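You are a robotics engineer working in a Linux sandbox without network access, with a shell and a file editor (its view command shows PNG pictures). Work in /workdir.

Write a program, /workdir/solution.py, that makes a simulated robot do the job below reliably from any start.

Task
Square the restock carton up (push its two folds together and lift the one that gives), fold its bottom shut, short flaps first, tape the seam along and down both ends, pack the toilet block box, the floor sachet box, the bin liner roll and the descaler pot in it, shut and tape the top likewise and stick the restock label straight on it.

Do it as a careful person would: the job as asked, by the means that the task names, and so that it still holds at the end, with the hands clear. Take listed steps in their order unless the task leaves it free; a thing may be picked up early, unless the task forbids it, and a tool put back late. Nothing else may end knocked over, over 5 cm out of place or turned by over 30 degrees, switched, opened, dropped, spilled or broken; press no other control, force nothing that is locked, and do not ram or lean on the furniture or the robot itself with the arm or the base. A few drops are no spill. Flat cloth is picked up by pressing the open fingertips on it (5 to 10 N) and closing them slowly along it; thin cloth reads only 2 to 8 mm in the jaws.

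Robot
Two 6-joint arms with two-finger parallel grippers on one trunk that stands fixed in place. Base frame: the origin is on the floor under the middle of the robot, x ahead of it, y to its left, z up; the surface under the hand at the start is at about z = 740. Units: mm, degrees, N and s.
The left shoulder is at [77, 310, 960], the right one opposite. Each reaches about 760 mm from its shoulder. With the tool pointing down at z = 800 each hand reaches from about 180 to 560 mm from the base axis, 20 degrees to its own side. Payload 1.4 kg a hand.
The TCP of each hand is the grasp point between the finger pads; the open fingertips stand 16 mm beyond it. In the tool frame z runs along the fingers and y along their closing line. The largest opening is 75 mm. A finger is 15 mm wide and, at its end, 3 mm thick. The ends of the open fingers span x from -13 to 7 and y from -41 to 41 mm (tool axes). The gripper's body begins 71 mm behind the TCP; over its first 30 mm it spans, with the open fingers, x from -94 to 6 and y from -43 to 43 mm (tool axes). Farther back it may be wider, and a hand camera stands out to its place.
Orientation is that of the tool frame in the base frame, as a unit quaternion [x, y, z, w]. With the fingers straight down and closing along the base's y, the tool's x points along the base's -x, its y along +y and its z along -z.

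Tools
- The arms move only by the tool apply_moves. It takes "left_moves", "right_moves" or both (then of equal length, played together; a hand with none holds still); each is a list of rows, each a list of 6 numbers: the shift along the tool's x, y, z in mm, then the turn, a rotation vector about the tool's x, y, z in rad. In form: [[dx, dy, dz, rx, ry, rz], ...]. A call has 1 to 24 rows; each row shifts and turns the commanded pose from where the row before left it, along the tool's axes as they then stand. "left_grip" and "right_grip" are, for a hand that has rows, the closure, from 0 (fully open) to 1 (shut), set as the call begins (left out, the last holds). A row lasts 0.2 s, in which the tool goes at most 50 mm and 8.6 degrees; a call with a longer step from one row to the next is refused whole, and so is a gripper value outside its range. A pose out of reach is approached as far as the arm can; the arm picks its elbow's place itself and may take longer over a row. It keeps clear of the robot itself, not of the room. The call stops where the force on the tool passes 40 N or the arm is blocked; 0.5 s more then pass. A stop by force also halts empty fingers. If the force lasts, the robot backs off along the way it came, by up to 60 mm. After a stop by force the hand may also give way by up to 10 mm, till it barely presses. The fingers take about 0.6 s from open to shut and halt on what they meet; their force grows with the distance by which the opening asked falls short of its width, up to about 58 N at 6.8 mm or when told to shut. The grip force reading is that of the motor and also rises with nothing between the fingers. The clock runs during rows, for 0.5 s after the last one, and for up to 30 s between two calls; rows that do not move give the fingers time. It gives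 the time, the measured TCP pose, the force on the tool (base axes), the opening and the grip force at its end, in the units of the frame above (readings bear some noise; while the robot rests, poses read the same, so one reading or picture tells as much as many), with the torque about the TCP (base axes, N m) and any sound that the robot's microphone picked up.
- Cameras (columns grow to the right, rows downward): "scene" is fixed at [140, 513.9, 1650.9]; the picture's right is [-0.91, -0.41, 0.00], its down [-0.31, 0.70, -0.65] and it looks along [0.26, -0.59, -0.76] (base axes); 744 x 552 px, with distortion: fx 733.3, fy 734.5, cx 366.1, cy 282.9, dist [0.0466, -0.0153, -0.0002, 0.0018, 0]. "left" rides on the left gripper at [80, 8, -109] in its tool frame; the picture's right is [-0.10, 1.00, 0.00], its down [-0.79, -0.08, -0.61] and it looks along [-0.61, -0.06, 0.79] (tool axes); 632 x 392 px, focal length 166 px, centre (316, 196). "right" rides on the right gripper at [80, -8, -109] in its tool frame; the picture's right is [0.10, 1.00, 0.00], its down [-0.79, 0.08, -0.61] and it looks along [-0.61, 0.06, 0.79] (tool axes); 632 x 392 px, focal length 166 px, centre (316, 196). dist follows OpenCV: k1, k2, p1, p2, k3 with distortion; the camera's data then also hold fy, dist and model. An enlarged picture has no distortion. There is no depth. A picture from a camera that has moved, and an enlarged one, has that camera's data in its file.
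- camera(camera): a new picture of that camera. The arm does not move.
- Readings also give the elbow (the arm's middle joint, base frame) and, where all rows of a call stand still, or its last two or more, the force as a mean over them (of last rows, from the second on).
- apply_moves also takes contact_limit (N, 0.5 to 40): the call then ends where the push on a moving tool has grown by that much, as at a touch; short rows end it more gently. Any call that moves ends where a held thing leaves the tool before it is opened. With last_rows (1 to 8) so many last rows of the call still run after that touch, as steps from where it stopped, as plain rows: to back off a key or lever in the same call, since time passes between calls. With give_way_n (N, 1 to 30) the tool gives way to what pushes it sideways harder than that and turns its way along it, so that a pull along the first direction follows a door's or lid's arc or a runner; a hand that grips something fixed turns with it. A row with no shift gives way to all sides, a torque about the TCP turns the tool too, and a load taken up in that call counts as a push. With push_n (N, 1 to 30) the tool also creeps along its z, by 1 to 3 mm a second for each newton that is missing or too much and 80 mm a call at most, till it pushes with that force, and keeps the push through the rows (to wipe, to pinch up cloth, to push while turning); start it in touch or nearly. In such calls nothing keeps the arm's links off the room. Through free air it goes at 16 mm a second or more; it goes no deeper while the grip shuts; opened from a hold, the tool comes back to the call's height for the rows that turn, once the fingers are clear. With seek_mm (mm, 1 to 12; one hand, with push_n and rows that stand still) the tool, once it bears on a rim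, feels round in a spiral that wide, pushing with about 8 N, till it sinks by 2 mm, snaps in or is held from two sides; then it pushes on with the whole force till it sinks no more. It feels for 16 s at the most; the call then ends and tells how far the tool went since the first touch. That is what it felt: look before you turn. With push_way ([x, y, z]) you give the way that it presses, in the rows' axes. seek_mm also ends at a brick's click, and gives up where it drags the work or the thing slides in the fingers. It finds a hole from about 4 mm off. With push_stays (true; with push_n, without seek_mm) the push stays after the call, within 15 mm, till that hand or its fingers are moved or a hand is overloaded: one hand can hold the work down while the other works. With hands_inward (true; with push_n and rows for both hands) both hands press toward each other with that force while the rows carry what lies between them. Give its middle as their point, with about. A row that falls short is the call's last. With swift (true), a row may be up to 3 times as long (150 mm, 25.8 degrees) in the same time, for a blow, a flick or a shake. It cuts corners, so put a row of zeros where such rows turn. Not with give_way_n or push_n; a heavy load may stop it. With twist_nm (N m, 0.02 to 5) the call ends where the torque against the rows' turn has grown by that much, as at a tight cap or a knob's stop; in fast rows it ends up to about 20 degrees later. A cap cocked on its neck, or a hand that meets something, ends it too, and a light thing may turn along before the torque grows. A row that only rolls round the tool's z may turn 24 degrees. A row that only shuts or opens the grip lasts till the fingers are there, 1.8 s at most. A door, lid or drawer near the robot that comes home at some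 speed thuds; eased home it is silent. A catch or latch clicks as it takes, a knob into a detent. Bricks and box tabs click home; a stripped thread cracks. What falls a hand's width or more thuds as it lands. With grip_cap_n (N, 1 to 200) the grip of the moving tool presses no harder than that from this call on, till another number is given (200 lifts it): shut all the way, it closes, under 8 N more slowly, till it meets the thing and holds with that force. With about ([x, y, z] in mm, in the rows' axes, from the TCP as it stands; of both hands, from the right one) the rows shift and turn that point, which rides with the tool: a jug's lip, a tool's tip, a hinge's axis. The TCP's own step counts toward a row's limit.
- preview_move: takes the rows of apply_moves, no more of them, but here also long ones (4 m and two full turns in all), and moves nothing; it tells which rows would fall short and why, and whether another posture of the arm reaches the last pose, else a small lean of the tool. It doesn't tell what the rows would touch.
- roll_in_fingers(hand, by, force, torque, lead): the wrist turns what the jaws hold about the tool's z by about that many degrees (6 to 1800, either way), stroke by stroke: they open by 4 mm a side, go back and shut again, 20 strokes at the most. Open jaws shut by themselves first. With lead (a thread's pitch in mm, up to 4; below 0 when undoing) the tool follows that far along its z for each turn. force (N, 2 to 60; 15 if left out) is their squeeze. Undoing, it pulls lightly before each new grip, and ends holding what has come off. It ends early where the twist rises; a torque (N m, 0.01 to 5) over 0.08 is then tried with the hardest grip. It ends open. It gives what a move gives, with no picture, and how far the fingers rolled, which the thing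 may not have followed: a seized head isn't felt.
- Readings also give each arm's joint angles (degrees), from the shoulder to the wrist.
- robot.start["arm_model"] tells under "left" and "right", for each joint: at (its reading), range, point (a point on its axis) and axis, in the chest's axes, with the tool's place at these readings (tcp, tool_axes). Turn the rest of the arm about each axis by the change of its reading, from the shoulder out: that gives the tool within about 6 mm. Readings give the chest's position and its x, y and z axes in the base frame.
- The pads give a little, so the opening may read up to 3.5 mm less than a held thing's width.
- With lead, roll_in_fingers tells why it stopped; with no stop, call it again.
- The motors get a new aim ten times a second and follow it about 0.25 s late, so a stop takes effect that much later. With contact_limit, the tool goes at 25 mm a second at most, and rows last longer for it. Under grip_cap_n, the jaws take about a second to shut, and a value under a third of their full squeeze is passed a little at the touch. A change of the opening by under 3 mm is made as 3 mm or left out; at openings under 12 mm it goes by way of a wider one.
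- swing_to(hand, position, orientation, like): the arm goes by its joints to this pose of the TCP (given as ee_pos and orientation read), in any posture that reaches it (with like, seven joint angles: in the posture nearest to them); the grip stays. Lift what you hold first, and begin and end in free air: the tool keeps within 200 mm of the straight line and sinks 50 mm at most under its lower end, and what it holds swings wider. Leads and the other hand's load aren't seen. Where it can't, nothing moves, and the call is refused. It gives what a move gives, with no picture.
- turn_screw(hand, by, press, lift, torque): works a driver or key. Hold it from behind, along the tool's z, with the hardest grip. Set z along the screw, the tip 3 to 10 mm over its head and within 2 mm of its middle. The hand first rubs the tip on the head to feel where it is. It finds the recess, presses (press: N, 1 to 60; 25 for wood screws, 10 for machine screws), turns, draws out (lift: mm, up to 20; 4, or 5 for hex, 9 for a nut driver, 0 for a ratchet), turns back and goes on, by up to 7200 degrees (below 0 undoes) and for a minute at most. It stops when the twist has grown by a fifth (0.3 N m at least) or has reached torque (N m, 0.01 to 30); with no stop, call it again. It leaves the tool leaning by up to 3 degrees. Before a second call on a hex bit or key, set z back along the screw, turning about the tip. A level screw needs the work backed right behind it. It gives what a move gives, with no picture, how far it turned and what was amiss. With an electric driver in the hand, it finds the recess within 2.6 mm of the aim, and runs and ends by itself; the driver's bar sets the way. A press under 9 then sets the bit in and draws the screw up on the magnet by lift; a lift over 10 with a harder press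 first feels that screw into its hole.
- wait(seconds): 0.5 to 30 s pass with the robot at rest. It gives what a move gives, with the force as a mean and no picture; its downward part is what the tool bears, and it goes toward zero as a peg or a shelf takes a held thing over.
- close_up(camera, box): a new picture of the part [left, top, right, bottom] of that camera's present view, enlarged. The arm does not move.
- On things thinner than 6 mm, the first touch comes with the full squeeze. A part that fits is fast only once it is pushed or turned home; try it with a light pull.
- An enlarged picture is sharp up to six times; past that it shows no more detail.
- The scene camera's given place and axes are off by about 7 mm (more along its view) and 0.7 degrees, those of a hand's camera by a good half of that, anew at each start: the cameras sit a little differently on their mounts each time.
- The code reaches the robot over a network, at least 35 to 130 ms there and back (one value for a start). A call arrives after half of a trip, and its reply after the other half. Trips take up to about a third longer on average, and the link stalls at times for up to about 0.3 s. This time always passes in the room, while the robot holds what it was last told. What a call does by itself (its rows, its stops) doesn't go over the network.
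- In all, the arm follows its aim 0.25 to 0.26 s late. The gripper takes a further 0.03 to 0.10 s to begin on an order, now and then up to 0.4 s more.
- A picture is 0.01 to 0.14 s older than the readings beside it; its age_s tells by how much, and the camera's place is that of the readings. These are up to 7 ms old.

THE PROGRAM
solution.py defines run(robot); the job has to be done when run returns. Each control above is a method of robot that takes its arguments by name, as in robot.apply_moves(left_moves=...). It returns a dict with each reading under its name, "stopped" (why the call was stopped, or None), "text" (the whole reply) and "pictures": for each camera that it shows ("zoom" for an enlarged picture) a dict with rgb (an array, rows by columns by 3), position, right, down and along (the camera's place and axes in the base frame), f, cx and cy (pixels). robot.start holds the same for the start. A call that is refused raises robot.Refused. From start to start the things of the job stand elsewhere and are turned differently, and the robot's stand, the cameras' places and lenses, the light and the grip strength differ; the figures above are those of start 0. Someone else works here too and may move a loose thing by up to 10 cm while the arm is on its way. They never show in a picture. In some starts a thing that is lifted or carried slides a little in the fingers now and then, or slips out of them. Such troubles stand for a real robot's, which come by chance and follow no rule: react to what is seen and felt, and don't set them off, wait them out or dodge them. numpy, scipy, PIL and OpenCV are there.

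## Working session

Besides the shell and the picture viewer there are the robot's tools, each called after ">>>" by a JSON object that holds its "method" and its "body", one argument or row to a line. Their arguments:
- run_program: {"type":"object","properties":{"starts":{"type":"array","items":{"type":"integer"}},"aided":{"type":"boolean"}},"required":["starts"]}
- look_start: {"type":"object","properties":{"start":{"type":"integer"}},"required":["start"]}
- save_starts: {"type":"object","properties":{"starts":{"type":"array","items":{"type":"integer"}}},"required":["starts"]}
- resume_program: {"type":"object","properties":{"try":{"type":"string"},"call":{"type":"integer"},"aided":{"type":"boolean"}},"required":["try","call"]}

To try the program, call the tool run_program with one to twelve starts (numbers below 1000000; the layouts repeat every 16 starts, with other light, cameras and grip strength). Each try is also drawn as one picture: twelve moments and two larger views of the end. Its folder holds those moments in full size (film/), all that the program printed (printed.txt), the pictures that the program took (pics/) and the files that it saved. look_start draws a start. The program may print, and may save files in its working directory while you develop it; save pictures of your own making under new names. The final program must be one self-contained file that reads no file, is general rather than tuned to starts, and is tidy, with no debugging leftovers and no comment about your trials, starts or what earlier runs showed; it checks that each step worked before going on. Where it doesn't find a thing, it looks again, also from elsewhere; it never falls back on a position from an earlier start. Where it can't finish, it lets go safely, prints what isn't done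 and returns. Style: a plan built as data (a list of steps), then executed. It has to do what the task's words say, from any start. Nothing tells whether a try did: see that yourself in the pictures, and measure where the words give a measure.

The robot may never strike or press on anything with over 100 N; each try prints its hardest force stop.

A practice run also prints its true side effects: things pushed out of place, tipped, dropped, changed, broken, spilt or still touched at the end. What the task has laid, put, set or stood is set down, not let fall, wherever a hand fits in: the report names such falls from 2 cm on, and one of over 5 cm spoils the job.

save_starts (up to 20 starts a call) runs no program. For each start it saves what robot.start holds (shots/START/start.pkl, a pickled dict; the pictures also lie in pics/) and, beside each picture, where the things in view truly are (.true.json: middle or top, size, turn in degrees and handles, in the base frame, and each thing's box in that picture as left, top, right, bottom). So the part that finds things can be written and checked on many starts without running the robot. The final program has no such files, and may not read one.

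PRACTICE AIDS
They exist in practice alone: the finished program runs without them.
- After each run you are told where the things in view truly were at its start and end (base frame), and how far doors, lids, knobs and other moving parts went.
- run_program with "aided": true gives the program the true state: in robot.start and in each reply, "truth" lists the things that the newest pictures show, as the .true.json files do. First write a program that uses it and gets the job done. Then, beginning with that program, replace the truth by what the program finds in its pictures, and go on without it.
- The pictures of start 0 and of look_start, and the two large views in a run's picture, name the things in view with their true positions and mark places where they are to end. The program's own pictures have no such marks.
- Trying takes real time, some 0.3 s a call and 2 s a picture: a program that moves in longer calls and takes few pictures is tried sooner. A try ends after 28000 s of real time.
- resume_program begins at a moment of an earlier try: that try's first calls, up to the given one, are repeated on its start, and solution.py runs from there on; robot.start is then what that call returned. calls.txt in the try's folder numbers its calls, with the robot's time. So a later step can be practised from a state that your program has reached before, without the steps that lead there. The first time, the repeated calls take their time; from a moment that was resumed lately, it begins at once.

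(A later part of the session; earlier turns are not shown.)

View /workdir/v/a.png

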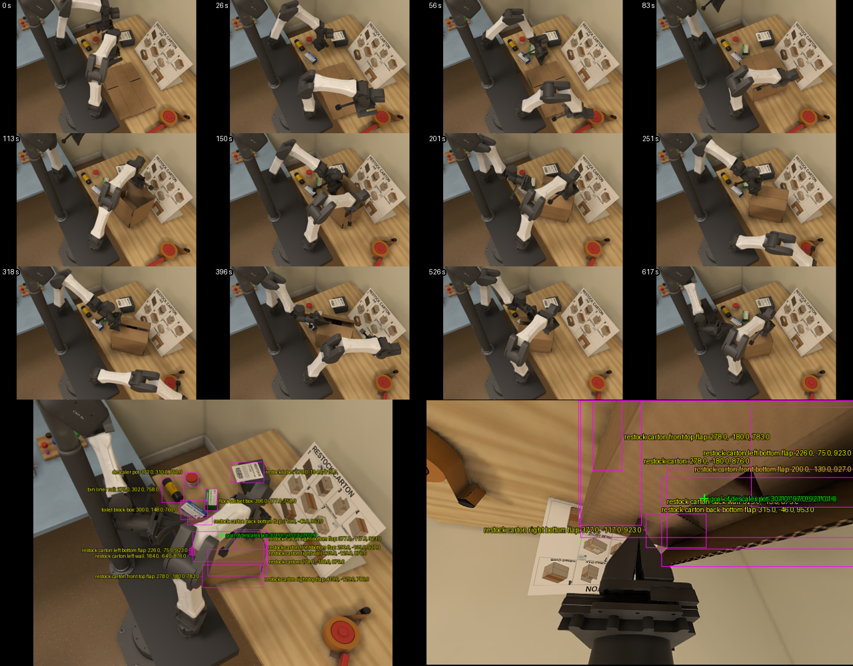

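```bash
cd /workdir; ls; wc -l core.py sight.py carton.py scene.py job.py devjob.py solution.py; cat solution.py; cat devjob.py
```

```text
__pycache__
align.py
all.sh
ba.py
c1.py
c2.py
c3.py
c4.py
carton.py
carve.py
chk.py
core.py
core_v1.py
d1.py
d10.py
d11.py
d12.py
d13.py
d14.py
d2.py
d3.py
d4.py
d5.py
d6.py
d7.py
d8.py
d9.py
dev.py
devjob.py
dry.py
dry0.py
e1.py
e2.py
e3.py
ed.py
fit1.py
fit2.py
g1.py
g2.py
g3.py
g4.py
g5.py
g6.py
g7.py
g8.py
g9.py
g_a.txt
g_b.txt
gall.sh
geo.py
ghost.py
job.py
job_old.py
job_v1.py
kin.py
last.sh
lay.py
ov.py
ov2.py
p1.py
p2.py
p3.py
p4.py
p5.py
p6.py
p7.py
pba.py
pic.py
pics
runs
scene.py
scene_v1.py
sfm.py
shots
sight.py
solution.py
start0
sv
v
vis.py
   404 core.py
   344 sight.py
   162 carton.py
   444 scene.py
   646 job.py
   108 devjob.py
    15 solution.py
  2123 total
import sys; sys.path.insert(0,'/workdir')
from devjob import *
def test(j):
    a=j.left
    def L(t): log(t,'sent-read',step(a.sent,a.tool(a.read,False))*[1,1,1,57,57,57],'aim err',step(a.aim,a.now)*[1,1,1,57,57,57],j.t)
    T=pose([330,430,960],leaning(20,15,0)); j.go(a,T); L('moved')
    r=j.take(j.robot.swing_to(hand='left',position=a.sent[:3,3].tolist(),orientation=Rotation.from_matrix(a.sent[:3,:3]).as_quat().tolist())); L('swung'); log(r['text'][-300:])
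    j.go(a,shifted(T,[-40,30,30])); j.go(a,T); L('back')
@guard
def run(robot):
    j=fresh(robot); stock(j)
    if os.getcwd().endswith('t2'):
        try: test(j)
        except Exception as e: log('test',repr(e))
    execute(j,1)
import sys,pickle,builtins,traceback,os
from job import *
np.set_printoptions(precision=1,suppress=True,linewidth=200)
def log(*a):
    with open('log.txt','a') as f: builtins.print(*[round(float(v),2) if isinstance(v,(float,np.floating)) else v for v in a],file=f)
OFF0={'left':np.array([-.65,.2,.6,1.85,-2.05,-4.75]),'right':np.array([.1,.05,-.45,-4.85,.35,-1.6])}
BASE0={'left':np.array([10.3,-1,3.2]),'right':np.array([-20.5,1.9,1.])}
PIV={'left top':(120,0,46.5),'right top':(-120,0,46.5),'back top':(0,85,51),'front top':(0,-85,51),'left bottom':(120,0,-46.5),'right bottom':(-120,0,-46.5),'back bottom':(0,85,-51),'front bottom':(0,-85,-51)}
def kabsch(A,B):
    A,B=np.array(A,float),np.array(B,float); R=Rotation.align_vectors(B-B.mean(0),A-A.mean(0))[0].as_matrix(); return pose(B.mean(0),R,A.mean(0))
class Dev(Job):
    n=0; t=0; truth={}; last=None; shown=()
    def __getstate__(s): return {k:v for k,v in s.__dict__.items() if k not in('robot','last')}
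    def note(s,*a): log('  ',*a)
    def begin(s,k,what): s.k=k; log('#####',k,what,'t',s.t,'call',s.n); s.mark()
    def trouble(s,e):
        log('!!!!! TROUBLE',repr(e)[:300],[f.lineno for f in traceback.extract_tb(e.__traceback__)])
        s.troubles=getattr(s,'troubles',0)+1
        s.watch('trouble',800,None if 'carton' in s.at else [450,-130,780])
        if s.troubles>getattr(s,'most',4): raise SystemError('enough')
    def take(s,r):
        super().take(r); s.last=r; s.t=r.get('time_s',s.t)
        if r.get('pictures') and not getattr(s,'pictured',0): s.truth={}
        s.pictured=bool(r.get('pictures'))
        s.truth={**s.truth,**{t['name']:t for t in r.get('truth',[])}}
        if hasattr(s,'started'): s.n+=1
        extra=[l for l in r.get('text','').split('\n') if l and not l.startswith(('time_s','chest','left_','right_','left joints','right joints','stops so far','Camera','camera','The picture','zoom')) and 'rip' not in l]
        if not r.get('pictures') and hasattr(s,'started'):
            with open('all.txt','a') as f: builtins.print(s.n,s.t,*[f'| {a.name[0]} {place(a.now,a.point).round()} e{(place(a.now,a.point)-place(a.aim,a.point)).round()} P{np.round(a.push)} F{a.force.round()} w{a.width:.0f} q{a.q.round()}' for a in s.arms if a.name+'_ee_pos' in r and a.aim is not None],file=f)
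        if extra and not r.get('pictures'): log('  >>',s.n,s.t,str(extra)[:300])
        return r
    def mark(s,tag=''):
        os.makedirs('st',exist_ok=True); pickle.dump(s,open(f'st/{s.n}.pkl','wb'))
        if tag: log('== mark',s.n,tag)
    def zoom_at(s,c,X,size):
        from vis import proj
        if c=='scene': p=s.scene; Wd,Hd=744,552
        else:
            a=getattr(s,c); k=a.side; T=a.now; R=T[:3,:3]; Wd,Hd=632,392
            p=dict(position=T[:3,3]+R@[80,8*k,-109],right=R@[-.098*k,.995,0],down=R@[-.79,-.078*k,-.608],along=R@[-.605,-.06*k,.794],f=166,cx=316,cy=196)
        u,v=proj(p,np.array(X,float)); z=(np.array(X)-p['position'])@p['along']
        if not np.isfinite(u): u,v,z=316,196,1
        w=min(p['f']*size/z,Wd); hh=w*Hd/Wd
        u=np.clip(u,w/2,Wd-w/2); v=np.clip(v,hh/2,Hd-hh/2)
        return s.take(s.robot.close_up(camera=c,box=[int(b) for b in (u-w/2,v-hh/2,u+w/2,v+hh/2)]))
    def true_box(s):
        A,B=[],[]
        for k,p in PIV.items():
            t=s.truth.get(f'restock carton {k} flap')
            if t: A.append(p); B.append(t['pivot'])
        return kabsch(A,B) if len(A)>=3 else None
    def true_pose(s,n):
        if n=='carton':
            T=s.true_box()
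            if T is None: return None
            return T
        if n=='flat carton':
            t=s.truth.get('restock carton'); return t and pose(np.array(t['centre']),spin(UP,t['yaw']+180.))
        t=next((t for k,t in s.truth.items() if k.endswith({'label':'restock label'}.get(n,n))),None)
        if not t: return None
        return pose(np.array(t['handles'][0]),spin(UP,t['yaw']),HANDLE) if 'gun' in n else pose(np.array(t['centre']),spin(UP,t['yaw']))
    def sighted(s,name,views,T,shares):
        Q=s.true_pose(name); s.ns=getattr(s,'ns',0)+1
        log('  see',s.ns,name,len(views),T[:3,3].round(),round(heading(T[:3,0])),(shares*100).round(),*(() if Q is None else ('ERR',(T-Q)[:3,3].round(),round(wrap(heading(T[:3,0])-heading(Q[:3,0]),180),1))))
        if len(views)<8: os.makedirs('see',exist_ok=True); pickle.dump(dict(name=name,views=views,guess=s.at[name],T=T,Q=Q,form=s.form,maybe=s.maybe,truth=s.truth,at=s.at),open(f'see/{s.ns}.pkl','wb'))
    def roller(s,row): Tape(s).L(str(tuple(round(float(v),1) for v in row)))
    def upright(s):
        T=s.true_box()
        if T is not None:
            x=T[:3,0]*np.sign(T[:3,0]@s.box[:3,0]); s.box=pose(T[:3,3],axes(UP,x))
    def watch(s,tag,size=650,at=None,cam='scene'):
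        s.shown=next((v for f in traceback.extract_stack() for k,v in (('pack',tuple(GOODS)),('_label',('restock label',))) if f.name.endswith(k)),())
        r=s.zoom_at(cam,s.box[:3,3]+[0,0,40] if at is None else at,size)
        os.makedirs('w',exist_ok=True); cv2.imwrite(f'w/{s.n:04d} {tag}.png',r['pictures']['zoom']['rgb'][...,::-1])
        log(f'{tag} #{s.n} t{s.t:.0f}',*[f'| {a.name[0]} {a.tip.round()} err {(a.tip-place(a.aim,TIP)).round()} F{a.force.round()} w{a.width:.0f}' for a in s.arms])
        T=s.true_box(); ang={n[15:].replace(' flap','').replace(' wall','W').replace(' bottom','B').replace(' top','T').replace('ront','').replace('ack','').replace('eft','').replace('ight',''):round(t['now']) for n,t in s.truth.items() if n.startswith('restock carton') and 'now' in t}
        log('     ',*(() if T is None else (T[:3,3].round(),'hd',round(heading(T[:3,0])),'z',(T[:3,2]*100).round())),' '.join(f'{k}{v}' for k,v in sorted(ang.items())),*[(k[:5],t['centre'],t['yaw'],t['tilt']) for k,t in s.truth.items() if any(k.endswith(n) for n in s.shown)])
        s.mark()
def load(robot,run,call):
    s=pickle.load(open(f'/workdir/runs/{run}/st/{call}.pkl','rb')); s.robot=robot; s.n=call
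    Rig.take(s,robot.start); return s
def fresh(robot,cache=True):
    s=Dev(robot); s.started=True; s.cache=cache
    s.scene={k:np.array(v) if isinstance(v,list) else v for k,v in robot.start['pictures']['scene'].items() if k!='rgb'}
    return s
def stock(s):
    import time
    f='/workdir/sv/c%s.pkl'%os.getcwd().split('start')[-1]
    if s.cache and os.path.exists(f):
        cal,s.at=pickle.load(open(f,'rb')); s.gun_home=s.at['tape gun']
        for a,c in zip(s.arms,cal): a.offset,a.base,a.lens,a.tint,a.eye,a.focal=c; s.rest(a)
    else:
        t=time.process_time(); Job.take_stock(s); log('stock',s.t,'cpu',time.process_time()-t)
        pickle.dump(([(a.offset,a.base,a.lens,a.tint,a.eye,a.focal) for a in s.arms],s.at),open(f,'wb'))
PLAN[0]=PLAN[0]._replace(action=stock)
def guard(f):
    def run(robot):
        try: f(robot)
        except Exception: log(traceback.format_exc()[-700:])
    return run
def true_gun(j):
    t=j.truth.get('red tape gun')
    return t and (t['centre'],t['yaw'],t['tilt'],t['handles'],t['size'])
class Tape:
    def __init__(s,j): s.j=j; s.u=j.box[:3,0]
    def L(s,tag):
        j=s.j; R=j.right; G=np.linalg.inv(j.box)@R.now@np.linalg.inv(TAPING_GRIP); A=np.linalg.inv(j.box)@R.aim@np.linalg.inv(TAPING_GRIP)
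        log(tag,f'#{j.n} roller',G[:3,3]-[0,0,53],'err',G[:3,3]-A[:3,3],'gam',round(np.degrees(np.arctan2(-G[2,0],G[0,0]))),'tilt',(G[:3,2][[0,2]]*57.3),'F',R.force@j.box[:3,:3],'w',R.width,'L',place(np.linalg.inv(j.box),j.left.tip).round(),'rip',j.heard.count('rip'),'SNAP'*j.heard.count('snap')); j.mark()
```

```bash
cd /workdir; cat core.py
```

```text
import cv2
import numpy as np
from scipy import ndimage, optimize, sparse, spatial
from scipy.spatial.transform import Rotation

UP = np.array([0.0, 0.0, 1.0])
NONE = np.zeros(3)
TABLE = 740.0
RANDOM = np.random.default_rng(0)


class Failed(Exception):
    """A step did not work."""


# ---------------------------------------------------------------- geometry

def unit(v):
    v = np.asarray(v, float)
    return v / np.linalg.norm(v, axis=-1, keepdims=True)


def cos(deg):
    return np.cos(np.radians(deg))


def sin(deg):
    return np.sin(np.radians(deg))


def wrap(deg, period=360):
    return (deg + period / 2) % period - period / 2


def level(heading):
    """Horizontal unit vector(s) with this heading."""
    return np.stack([cos(heading), sin(heading), 0.0 * np.asarray(heading)], -1)


def heading(v):
    return np.degrees(np.arctan2(v[..., 1], v[..., 0]))


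def spin(axis, deg):
    """Rotation matrices about an axis."""
    vectors = unit(axis) * np.radians(deg)[..., None]
    return Rotation.from_rotvec(vectors.reshape(-1, 3)).as_matrix().reshape(vectors.shape + (3,))


def axes(z, x):
    """Rotation whose z is given and whose x is as near as can be to the one given."""
    z, x = np.broadcast_arrays(unit(z), x)
    y = unit(np.cross(z, x))
    return np.stack([np.cross(y, z), y, z], -1)


def leaning(head, tilt, roll):
    """Fingers down, then leaning by `tilt` toward the heading `head`, rolled about their own line."""
    return spin(UP, head) @ spin([0, -1, 0], tilt) @ np.diag([-1.0, 1, -1]) @ spin(UP, roll)


def grid(*values):
    return [v.ravel() for v in np.meshgrid(*values, indexing='ij')]


def pose(point, R=np.eye(3), at=NONE):
    """Pose(s) with orientation R that put the local point `at` on `point`."""
    origin = point - (R @ np.asarray(at, float)[..., None])[..., 0]
    T = np.zeros(origin.shape[:-1] + (4, 4))
    T[..., :3, :3], T[..., :3, 3], T[..., 3, 3] = R, origin, 1
    return T


def place(T, points):
    return np.asarray(points, float) @ np.swapaxes(T[..., :3, :3], -1, -2) + (
        T[..., :3, 3] if np.ndim(points) == 1 else T[..., None, :3, 3])


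def shifted(T, by):
    return pose(T[..., :3, 3] + by, T[..., :3, :3])


def step(A, B):
    """Shift and rotation vector that lead from pose A to pose B, in A's axes."""
    D = np.linalg.inv(A) @ B
    return np.r_[D[:3, 3], Rotation.from_matrix(D[:3, :3]).as_rotvec()]


def motion(steps):
    """Pose(s) for a shift and a rotation vector."""
    return pose(steps[..., :3], Rotation.from_rotvec(steps[..., 3:]).as_matrix())


def between(A, B, t):
    return A @ motion(step(A, B) * t)


def pieces(A, B, mm, deg):
    """How many steps of this length and angle it takes from A to B."""
    s = step(A, B)
    return int(np.ceil(max(np.linalg.norm(s[:3]) / mm, np.degrees(np.linalg.norm(s[3:])) / deg, 1)))


def block(T, size, centre=NONE):
    """An obstacle: a box of this size about a point of the frame T."""
    return place(T, centre), T[:3, :3], np.asarray(size) / 2


def clearance(centres, radii, obstacles):
    """Smallest gap between spheres and obstacles, which are blocks or (centres, radii) of spheres."""
    c = centres.astype(np.float32)
    gap = np.full(c.shape[:-1], 999, np.float32)
    for obstacle in obstacles:
        parts = [np.asarray(part, np.float32) for part in obstacle]
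        if len(parts) == 3:
            d = np.abs((c - parts[0]) @ parts[1]) - parts[2]
            out = np.maximum(d, 0)
            deep = np.maximum(np.maximum(d[..., 0], d[..., 1]), d[..., 2])
            gap = np.minimum(gap, np.sqrt(np.einsum('...i,...i', out, out)) + np.minimum(deep, 0))
        else:
            d = (c * c).sum(-1)[..., None] - 2 * c @ parts[0].T + (parts[0] ** 2).sum(-1)
            gap = np.minimum(gap, (np.sqrt(np.maximum(d, 0)) - parts[1]).min(-1))
    return (gap - radii).min(-1)


# ---------------------------------------------------------------- arms

LOW = np.array([-148, -88, 2, -88, 2, -118.0])
HIGH = np.array([173, 118, 175, 88, 178, 118.0])
UPPER, FORE, FORE_BEND, WRIST, HAND, HAND_ASIDE = 264.0, 252.3, 13.76, 73.8, 166.4, 44.2
FRICTION = np.array([0.26, 0.72, 0.5, 0.45, 0.45, 0.35])        # degrees by which a joint trails
STIFFNESS = np.array([80, 80, 80, 11.5, 11.5, 11.0])            # N m per radian
SWEEP = np.array([8, 8, 6, 4, 3, 2.5])                          # mm that a degree sweeps
TIP = np.array([-1.0, 0.0, 13.0])
FINGER = [(-4, 12, 3), (2, 12, 3), (-14, 0, 4), (2, 0, 4), (-23, -10, 5), (2, -10, 5), (-31, -20, 6.5),
          (-14, -20, 6.5), (1, -20, 6.5), (-42, -30, 8.5), (0, -30, 8.5), (-54, -40, 11), (-28, -40, 11),
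          (-1, -40, 11), (-80, -60, 16), (-44, -60, 16), (-6, -60, 16)]
TRUNK = block(pose([0, 0, 895]), (250, 800, 40))
NOTHING = np.zeros((0, 4))


def stances(apart=12):
    """Orientations of a hand, evenly spread from pointing down to a little above level."""
    head, tilt = np.transpose([(head, tilt) for tilt in range(0, 100, apart)
                               for head in np.linspace(0, 360, int(360 / apart * sin(tilt)) + 1, endpoint=False)])
    return (leaning(head, tilt, 0.0)[:, None] @ spin(UP, np.arange(0, 360, apart))).reshape(-1, 3, 3)


STANCES = stances()
TURNS, NEIGHBOURS = spatial.cKDTree(STANCES.reshape(-1, 9)).query(STANCES.reshape(-1, 9), 20)
TURNS = 8 * TURNS ** 2


class Arm:
    """Shape, kinematics and state of one arm. Poses are true ones: the readings, corrected."""

    def __init__(self, name):
        self.name, self.side = name, 1 if name == 'left' else -1
        self.offset, self.base, self.lens = np.zeros(6), np.zeros(3), np.eye(4)
        self.held, self.weight = NOTHING, (0.0, NONE)
        self.point, self.push, self.lead = TIP, NONE, np.zeros(6)
        self.read = self.sent = self.aim = self.width = self.force = self.tint = self.eye = self.focal = None

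    def links(self, q, true=True):
        """Shoulder, elbow, wrist joints and tool pose for these joint angles."""
        out, across = level(-self.side * q[..., 0]), level(90 - self.side * q[..., 0])

        def along(deg):
            return sin(deg)[..., None] * out + cos(deg)[..., None] * UP

        pitch, yaw, roll = q[..., 1:4].sum(-1), self.side * (q[..., 4:5] - 90), -self.side * q[..., 5:6]
        shoulder = np.array([60, 300 * self.side, 960]) + self.base * true + 20 * out
        elbow = shoulder + UPPER * along(q[..., 1])
        knuckle = elbow + FORE * along(q[..., 1] + q[..., 2] - FORE_BEND)
        wrist = knuckle + WRIST * along(pitch)
        z, n = along(pitch) * cos(yaw) + across * sin(yaw), along(pitch - 90)
        x = -n * cos(roll) - np.cross(z, n) * sin(roll)
        return shoulder, elbow, knuckle, wrist, pose(wrist + HAND * z + HAND_ASIDE * x, axes(z, x))

    def tool(self, q, true=True):
        return self.links(q, true)[-1]

    def joints(self, T, true=True):
        """Joint angles for tool poses, and how far inside their ranges they are."""
        x, z = T[..., :3, 0], T[..., :3, 2]
        w = T[..., :3, 3] - HAND * z - HAND_ASIDE * x - [60, 300 * self.side, 960] - self.base * true
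        turn = heading(w)
        pitch = np.degrees(np.arctan2((z * level(turn)).sum(-1), z[..., 2]))
        pitch = wrap(pitch - 110) + 110
        yaw = np.degrees(np.arcsin(np.clip((z * level(turn + 90)).sum(-1), -1, 1)))
        r = np.hypot(w[..., 0], w[..., 1]) - 20 - WRIST * sin(pitch)
        h = w[..., 2] - WRIST * cos(pitch)
        span = np.hypot(r, h)
        bend = np.degrees(np.arccos(np.clip((span ** 2 - UPPER ** 2 - FORE ** 2) / (2 * UPPER * FORE), -1, 1)))
        lift = np.degrees(np.arctan2(r, h) - np.arctan2(FORE * sin(bend), UPPER + FORE * cos(bend)))
        m = cos(pitch)[..., None] * level(turn) - sin(pitch)[..., None] * UP
        roll = np.degrees(np.arctan2((np.cross(m, x) * z).sum(-1), (m * x).sum(-1)))
        q = np.stack([-self.side * turn, lift, bend + FORE_BEND, pitch - lift - bend - FORE_BEND,
                      90 + self.side * yaw, -self.side * roll], -1)
        room = np.minimum(q - LOW - self.offset.clip(0), HIGH + self.offset.clip(None, 0) - q).min(-1)
        return q, np.minimum(room, bend - 24)

    @property
    def q(self):
        return self.read + self.offset

    @property
    def now(self):
        return self.tool(self.q)

    @property
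    def tip(self):
        return place(self.now, TIP)

    @property
    def working(self):
        """Where the tool's working point is."""
        return place(self.now, self.point)

    def flex(self, q, force, at):
        """Degrees by which the joints give when the tool's point `at` exerts this force."""
        points = place(self.tool(q + np.r_[np.zeros((1, 6)), np.eye(6) * 0.01]), at)
        return np.degrees((points[1:] - points[0]) @ force / np.radians(10) / STIFFNESS)

    def strength(self, way):
        """The hardest push that way for which the joints need not give so far that the arm counts as blocked."""
        give = step(self.now, self.tool(self.q + self.flex(self.q, 20 * way, self.point)))
        return 20 * min(132 / np.linalg.norm(give[:3]), 0.44 / np.linalg.norm(give[3:]))

    def hand(self, width=None, bare=0):
        """Spheres (x, y, z, r) that fill the gripper and its load, less `bare` mm of the fingertips."""
        half = (self.width if width is None else width) / 2
        balls = [(x, s * (half + min(r * (0.5 if z > 5 else 0.9), 10)), z, r)
                 for x, z, r in FINGER for s in (1, -1) if z <= 15 - bare]
        balls += [(x, y, -82, 22) for x in (-76, -44, -12) for y in (-22, 22)]
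        balls += [(-44, 0, -112, 31), (-44, 0, -140, 31), (87, 8 * self.side, -123, 21)]
        balls += [(x, 8 * self.side, -127, 9) for x in (10, 35, 58)]
        return np.r_[balls, self.held]

    def spheres(self, q, hand):
        shoulder, elbow, knuckle, wrist, T = self.links(q)
        out = level(-self.side * q[..., 0])
        over_elbow, over_wrist = (sin(pitch) * UP - cos(pitch) * out
                                  for pitch in (q[..., 1:3].sum(-1)[..., None], q[..., 1:4].sum(-1)[..., None]))
        bend, motor = elbow + 60 * over_elbow, wrist + 70 * over_wrist
        limbs = [shoulder + (elbow - shoulder) * t for t in (0.4, 0.7, 1)]
        limbs += [bend + (knuckle - bend) * t for t in (0.1, 0.3, 0.5, 0.75, 1)]
        limbs += [(knuckle + motor) / 2, motor, wrist]
        centres = np.concatenate([np.stack(limbs, -2), place(T, hand[:, :3])], -2)
        return centres, np.r_[45, 45, 50, 48, 42, 40, 38, 42, 40, 40, 38, hand[:, 3]]

    def body(self, T=None, width=None, berth=32):
        """The arm as an obstacle, where it is or with its tool at T."""
        centres, radii = self.spheres(self.q if T is None else self.joints(T)[0], self.hand(width))
        more = np.where(radii >= 16, berth, radii)
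        more[len(radii) - len(self.held):] = 10
        return centres, radii + more

    def rate(self, tracks, obstacles, hand):
        """Score candidate tracks (N, K, 4, 4) by joint room and by clearance; 0 is just feasible.

        `obstacles` holds one list for each of the K moments."""
        q, room = self.joints(tracks)
        jump = np.abs(np.diff(q, axis=1)).max((1, 2), initial=0)
        room = np.minimum(room.min(1), 70 - jump)
        gap = np.full(len(tracks), 25.0)
        for k in np.argsort(np.abs(np.linspace(-1, 1, tracks.shape[1])))[::-1]:
            alive = (room > 0) & (gap > -10)
            if alive.any():
                gap[alive] = np.minimum(gap[alive], clearance(*self.spheres(q[alive, k], hand), obstacles[k]))
        return np.minimum(room / 15, np.where(room > 0, gap / 12, -1))

    def stroke(self, points, obstacles, hand, liking=0):
        """Poses that lead the fingertip through the points, turning the hand as little as room allows."""
        tracks = pose(np.asarray(points)[:, None], STANCES, TIP)
        scores = np.array([self.rate(T[:, None], [near], hand) for T, near in zip(tracks, obstacles)])
        costs = np.where(scores > 0, 1 / scores.clip(0.02, 1.5) ** 2, 1e4 - scores) - liking
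        total, back = costs[0], []
        for cost in costs[1:]:
            ways = total[NEIGHBOURS] + TURNS
            back.append(NEIGHBOURS[np.arange(len(ways)), ways.argmin(1)])
            total = ways.min(1) + cost
        picks = [total.argmin()]
        for before in back[::-1]:
            picks.insert(0, before[picks[0]])
        moments = np.arange(len(picks))
        return tracks[moments, picks], scores[moments, picks].min()

    def route(self, goal, obstacles, hand, want=25):
        """Tool poses along a free way through joint space, found on a random road map."""
        ends = np.array([self.joints(self.aim)[0], self.joints(goal)[0]])
        tight = clearance(*self.spheres(ends, hand), obstacles) - 3

        def free(q):
            away = np.linalg.norm((q[:, None] - ends) * SWEEP, axis=-1)
            return clearance(*self.spheres(q, hand), obstacles) >= (tight + away / 12).min(1).clip(None, want)

        def line(a, b, mm):
            return np.linspace(a, b, int(np.linalg.norm((b - a) * SWEEP) / mm) + 2)

        for count, stride in ((0, 1), (200, 3000), (400, 400), (900, 100), (900, 100)):
            about = ends[0] + RANDOM.uniform(-0.5, 1.5, (count, 1)).clip(0, 1) * (ends[1] - ends[0])
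            nodes = about + RANDOM.normal(size=(count, 6)) * RANDOM.uniform(15, 190, (count, 1)) / SWEEP
            nodes = nodes.clip(LOW + [8, 8, 35, 10, 14, 10], HIGH - [8, 8, 8, 10, 14, 10])
            nodes = np.r_[ends, nodes[free(nodes) & (np.abs(self.joints(self.tool(nodes))[0] - nodes) < 1).all(1)]]
            cost = spatial.distance.cdist(nodes * SWEEP, nodes * SWEEP)
            cost, tried = 40 + cost + cost ** 2 / stride, set()
            for _ in range(250):
                before = sparse.csgraph.dijkstra(cost, indices=1, return_predecessors=True)[1]
                if before[0] < 0:
                    break
                chain = [0]
                while chain[-1] != 1:
                    chain.append(before[chain[-1]])
                edges = list(zip(chain, chain[1:]))
                for a, b in set(edges) - tried:
                    cost[a, b] = cost[b, a] = cost[a, b] * free(line(nodes[a], nodes[b], 14)).all()
                tried.update(edges)
                if all(cost[edge] for edge in edges):
                    return self.tool(np.concatenate([line(nodes[a], nodes[b], 30)[1:] for a, b in edges]))
        raise Failed(f'no free way for the {self.name} arm')


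class Rig:
    """Moves the soft arms along true poses, leading the joints by their friction and their load."""

    def __init__(self, robot):
        self.robot, self.heard = robot, ''
        self.left, self.right = self.arms = Arm('left'), Arm('right')
        self.take(robot.start)
        for arm in self.arms:
            self.rest(arm)

    def take(self, reply):
        for arm in self.arms:
            if arm.name + '_ee_pos' in reply:
                R = Rotation.from_quat(reply[arm.name + '_orientation']).as_matrix()
                arm.read = arm.joints(pose(reply[arm.name + '_ee_pos'], R), true=False)[0]
                arm.width = reply[arm.name + '_gripper_width']
                arm.force = np.array(reply[arm.name + '_contact_force'])
        return reply

    def other(self, arm):
        return self.right if arm is self.left else self.left

    @staticmethod
    def rest(arm):
        arm.aim, arm.sent, arm.lead, arm.push = arm.now, arm.tool(arm.read, true=False), np.zeros(6), NONE

    def move(self, tracks, push=None, width=None, mm=32, deg=6, **options):
        """Lead the arms together through their poses, ramping to the given pushes (N)."""
        push, width, self.heard = push or {}, width or {}, ''
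        tracks = {arm: np.r_[[arm.aim], np.reshape(track, (-1, 4, 4))] for arm, track in tracks.items()}
        legs = len(next(iter(tracks.values()))) - 1
        pushes = {arm: np.r_[[arm.push], push[arm]] if np.ndim(push.get(arm)) == 2
                  else np.linspace(arm.push, push.get(arm, arm.push), legs + 1) for arm in tracks}
        counts = [max(max(pieces(*tracks[arm][k:k + 2], mm, deg), int(np.ptp(pushes[arm][k:k + 2], axis=0).max() / 2))
                      for arm in tracks) for k in range(legs)]
        plans = {arm: self.commands(arm, tracks[arm], pushes[arm], counts) for arm in tracks}
        rows = [{arm: plan[0] for arm, plan in plans.items()}]
        for k in range(1, sum(counts) + 1):
            n = max(pieces(plan[k - 1][0], plan[k][0], 48, 8.3) for plan in plans.values())
            rows += [{arm: (between(plan[k - 1][0], plan[k][0], (i + 1) / n), *plan[k][1:])
                      for arm, plan in plans.items()} for i in range(n)]
        for first in range(0, len(rows) - 1, 24):
            part, call = rows[first:first + 25], dict(options)
            for arm in tracks:
                call[arm.name + '_moves'] = [step(a[arm][0], b[arm][0]).tolist() for a, b in zip(part, part[1:])]
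                if arm in width:
                    call[arm.name + '_grip'] = 1 - width[arm] / 75
            reply = self.take(self.robot.apply_moves(**call))
            for arm in tracks:
                arm.sent, arm.aim, arm.lead, arm.push = part[-1][arm]
            self.heard += ' '.join(line for line in reply['text'].splitlines() if 'heard' in line)
            if reply['stopped'] or 'out of reach' in reply['text']:
                for arm in tracks:
                    self.rest(arm)
                raise Failed(f"the robot stopped: {reply['stopped'] or 'a pose was out of reach'}")

    @staticmethod
    def commands(arm, track, pushes, counts):
        """(pose to send, true aim, friction lead, push) for each row of a track."""
        aims = [between(track[k], track[k + 1], (i + 1) / n) for k, n in enumerate(counts) for i in range(n)]
        forces = np.concatenate([np.linspace(pushes[k], pushes[k + 1], n + 1)[1:] for k, n in enumerate(counts)])
        qs, room = arm.joints(np.array([arm.aim] + aims))
        if room[1:].min() < min(room[0], 0) - 4:
            raise Failed(f'a pose is out of reach of the {arm.name} arm')
        plan = [(arm.sent, arm.aim, arm.lead, arm.push)]
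        for aim, q, moved, force in zip(aims, qs[1:], np.diff(qs, axis=0), forces):
            lead = np.clip(plan[-1][2] + 2 * moved, -FRICTION, FRICTION)
            give = arm.flex(q, force, arm.point) + arm.flex(q, UP * arm.weight[0], arm.weight[1])
            order = np.clip(q - arm.offset + lead + give, LOW + 0.3, HIGH - 0.3)
            plan.append((arm.tool(order, true=False), aim, lead, force))
        return plan

    def go(self, arm, track, push=None, width=None, **options):
        self.move({arm: track}, None if push is None else {arm: np.asarray(push, float)},
                  None if width is None else {arm: width}, **options)

    def travel(self, arm, goal, obstacles, width=None):
        """Go to a pose through free air."""
        hand = np.r_[arm.hand(), arm.hand(width)] if width is not None else arm.hand()
        way = arm.route(goal, [*obstacles, TRUNK, self.other(arm).body(berth=45)], hand)
        self.go(arm, way, push=NONE, width=width, mm=40, deg=7)
```

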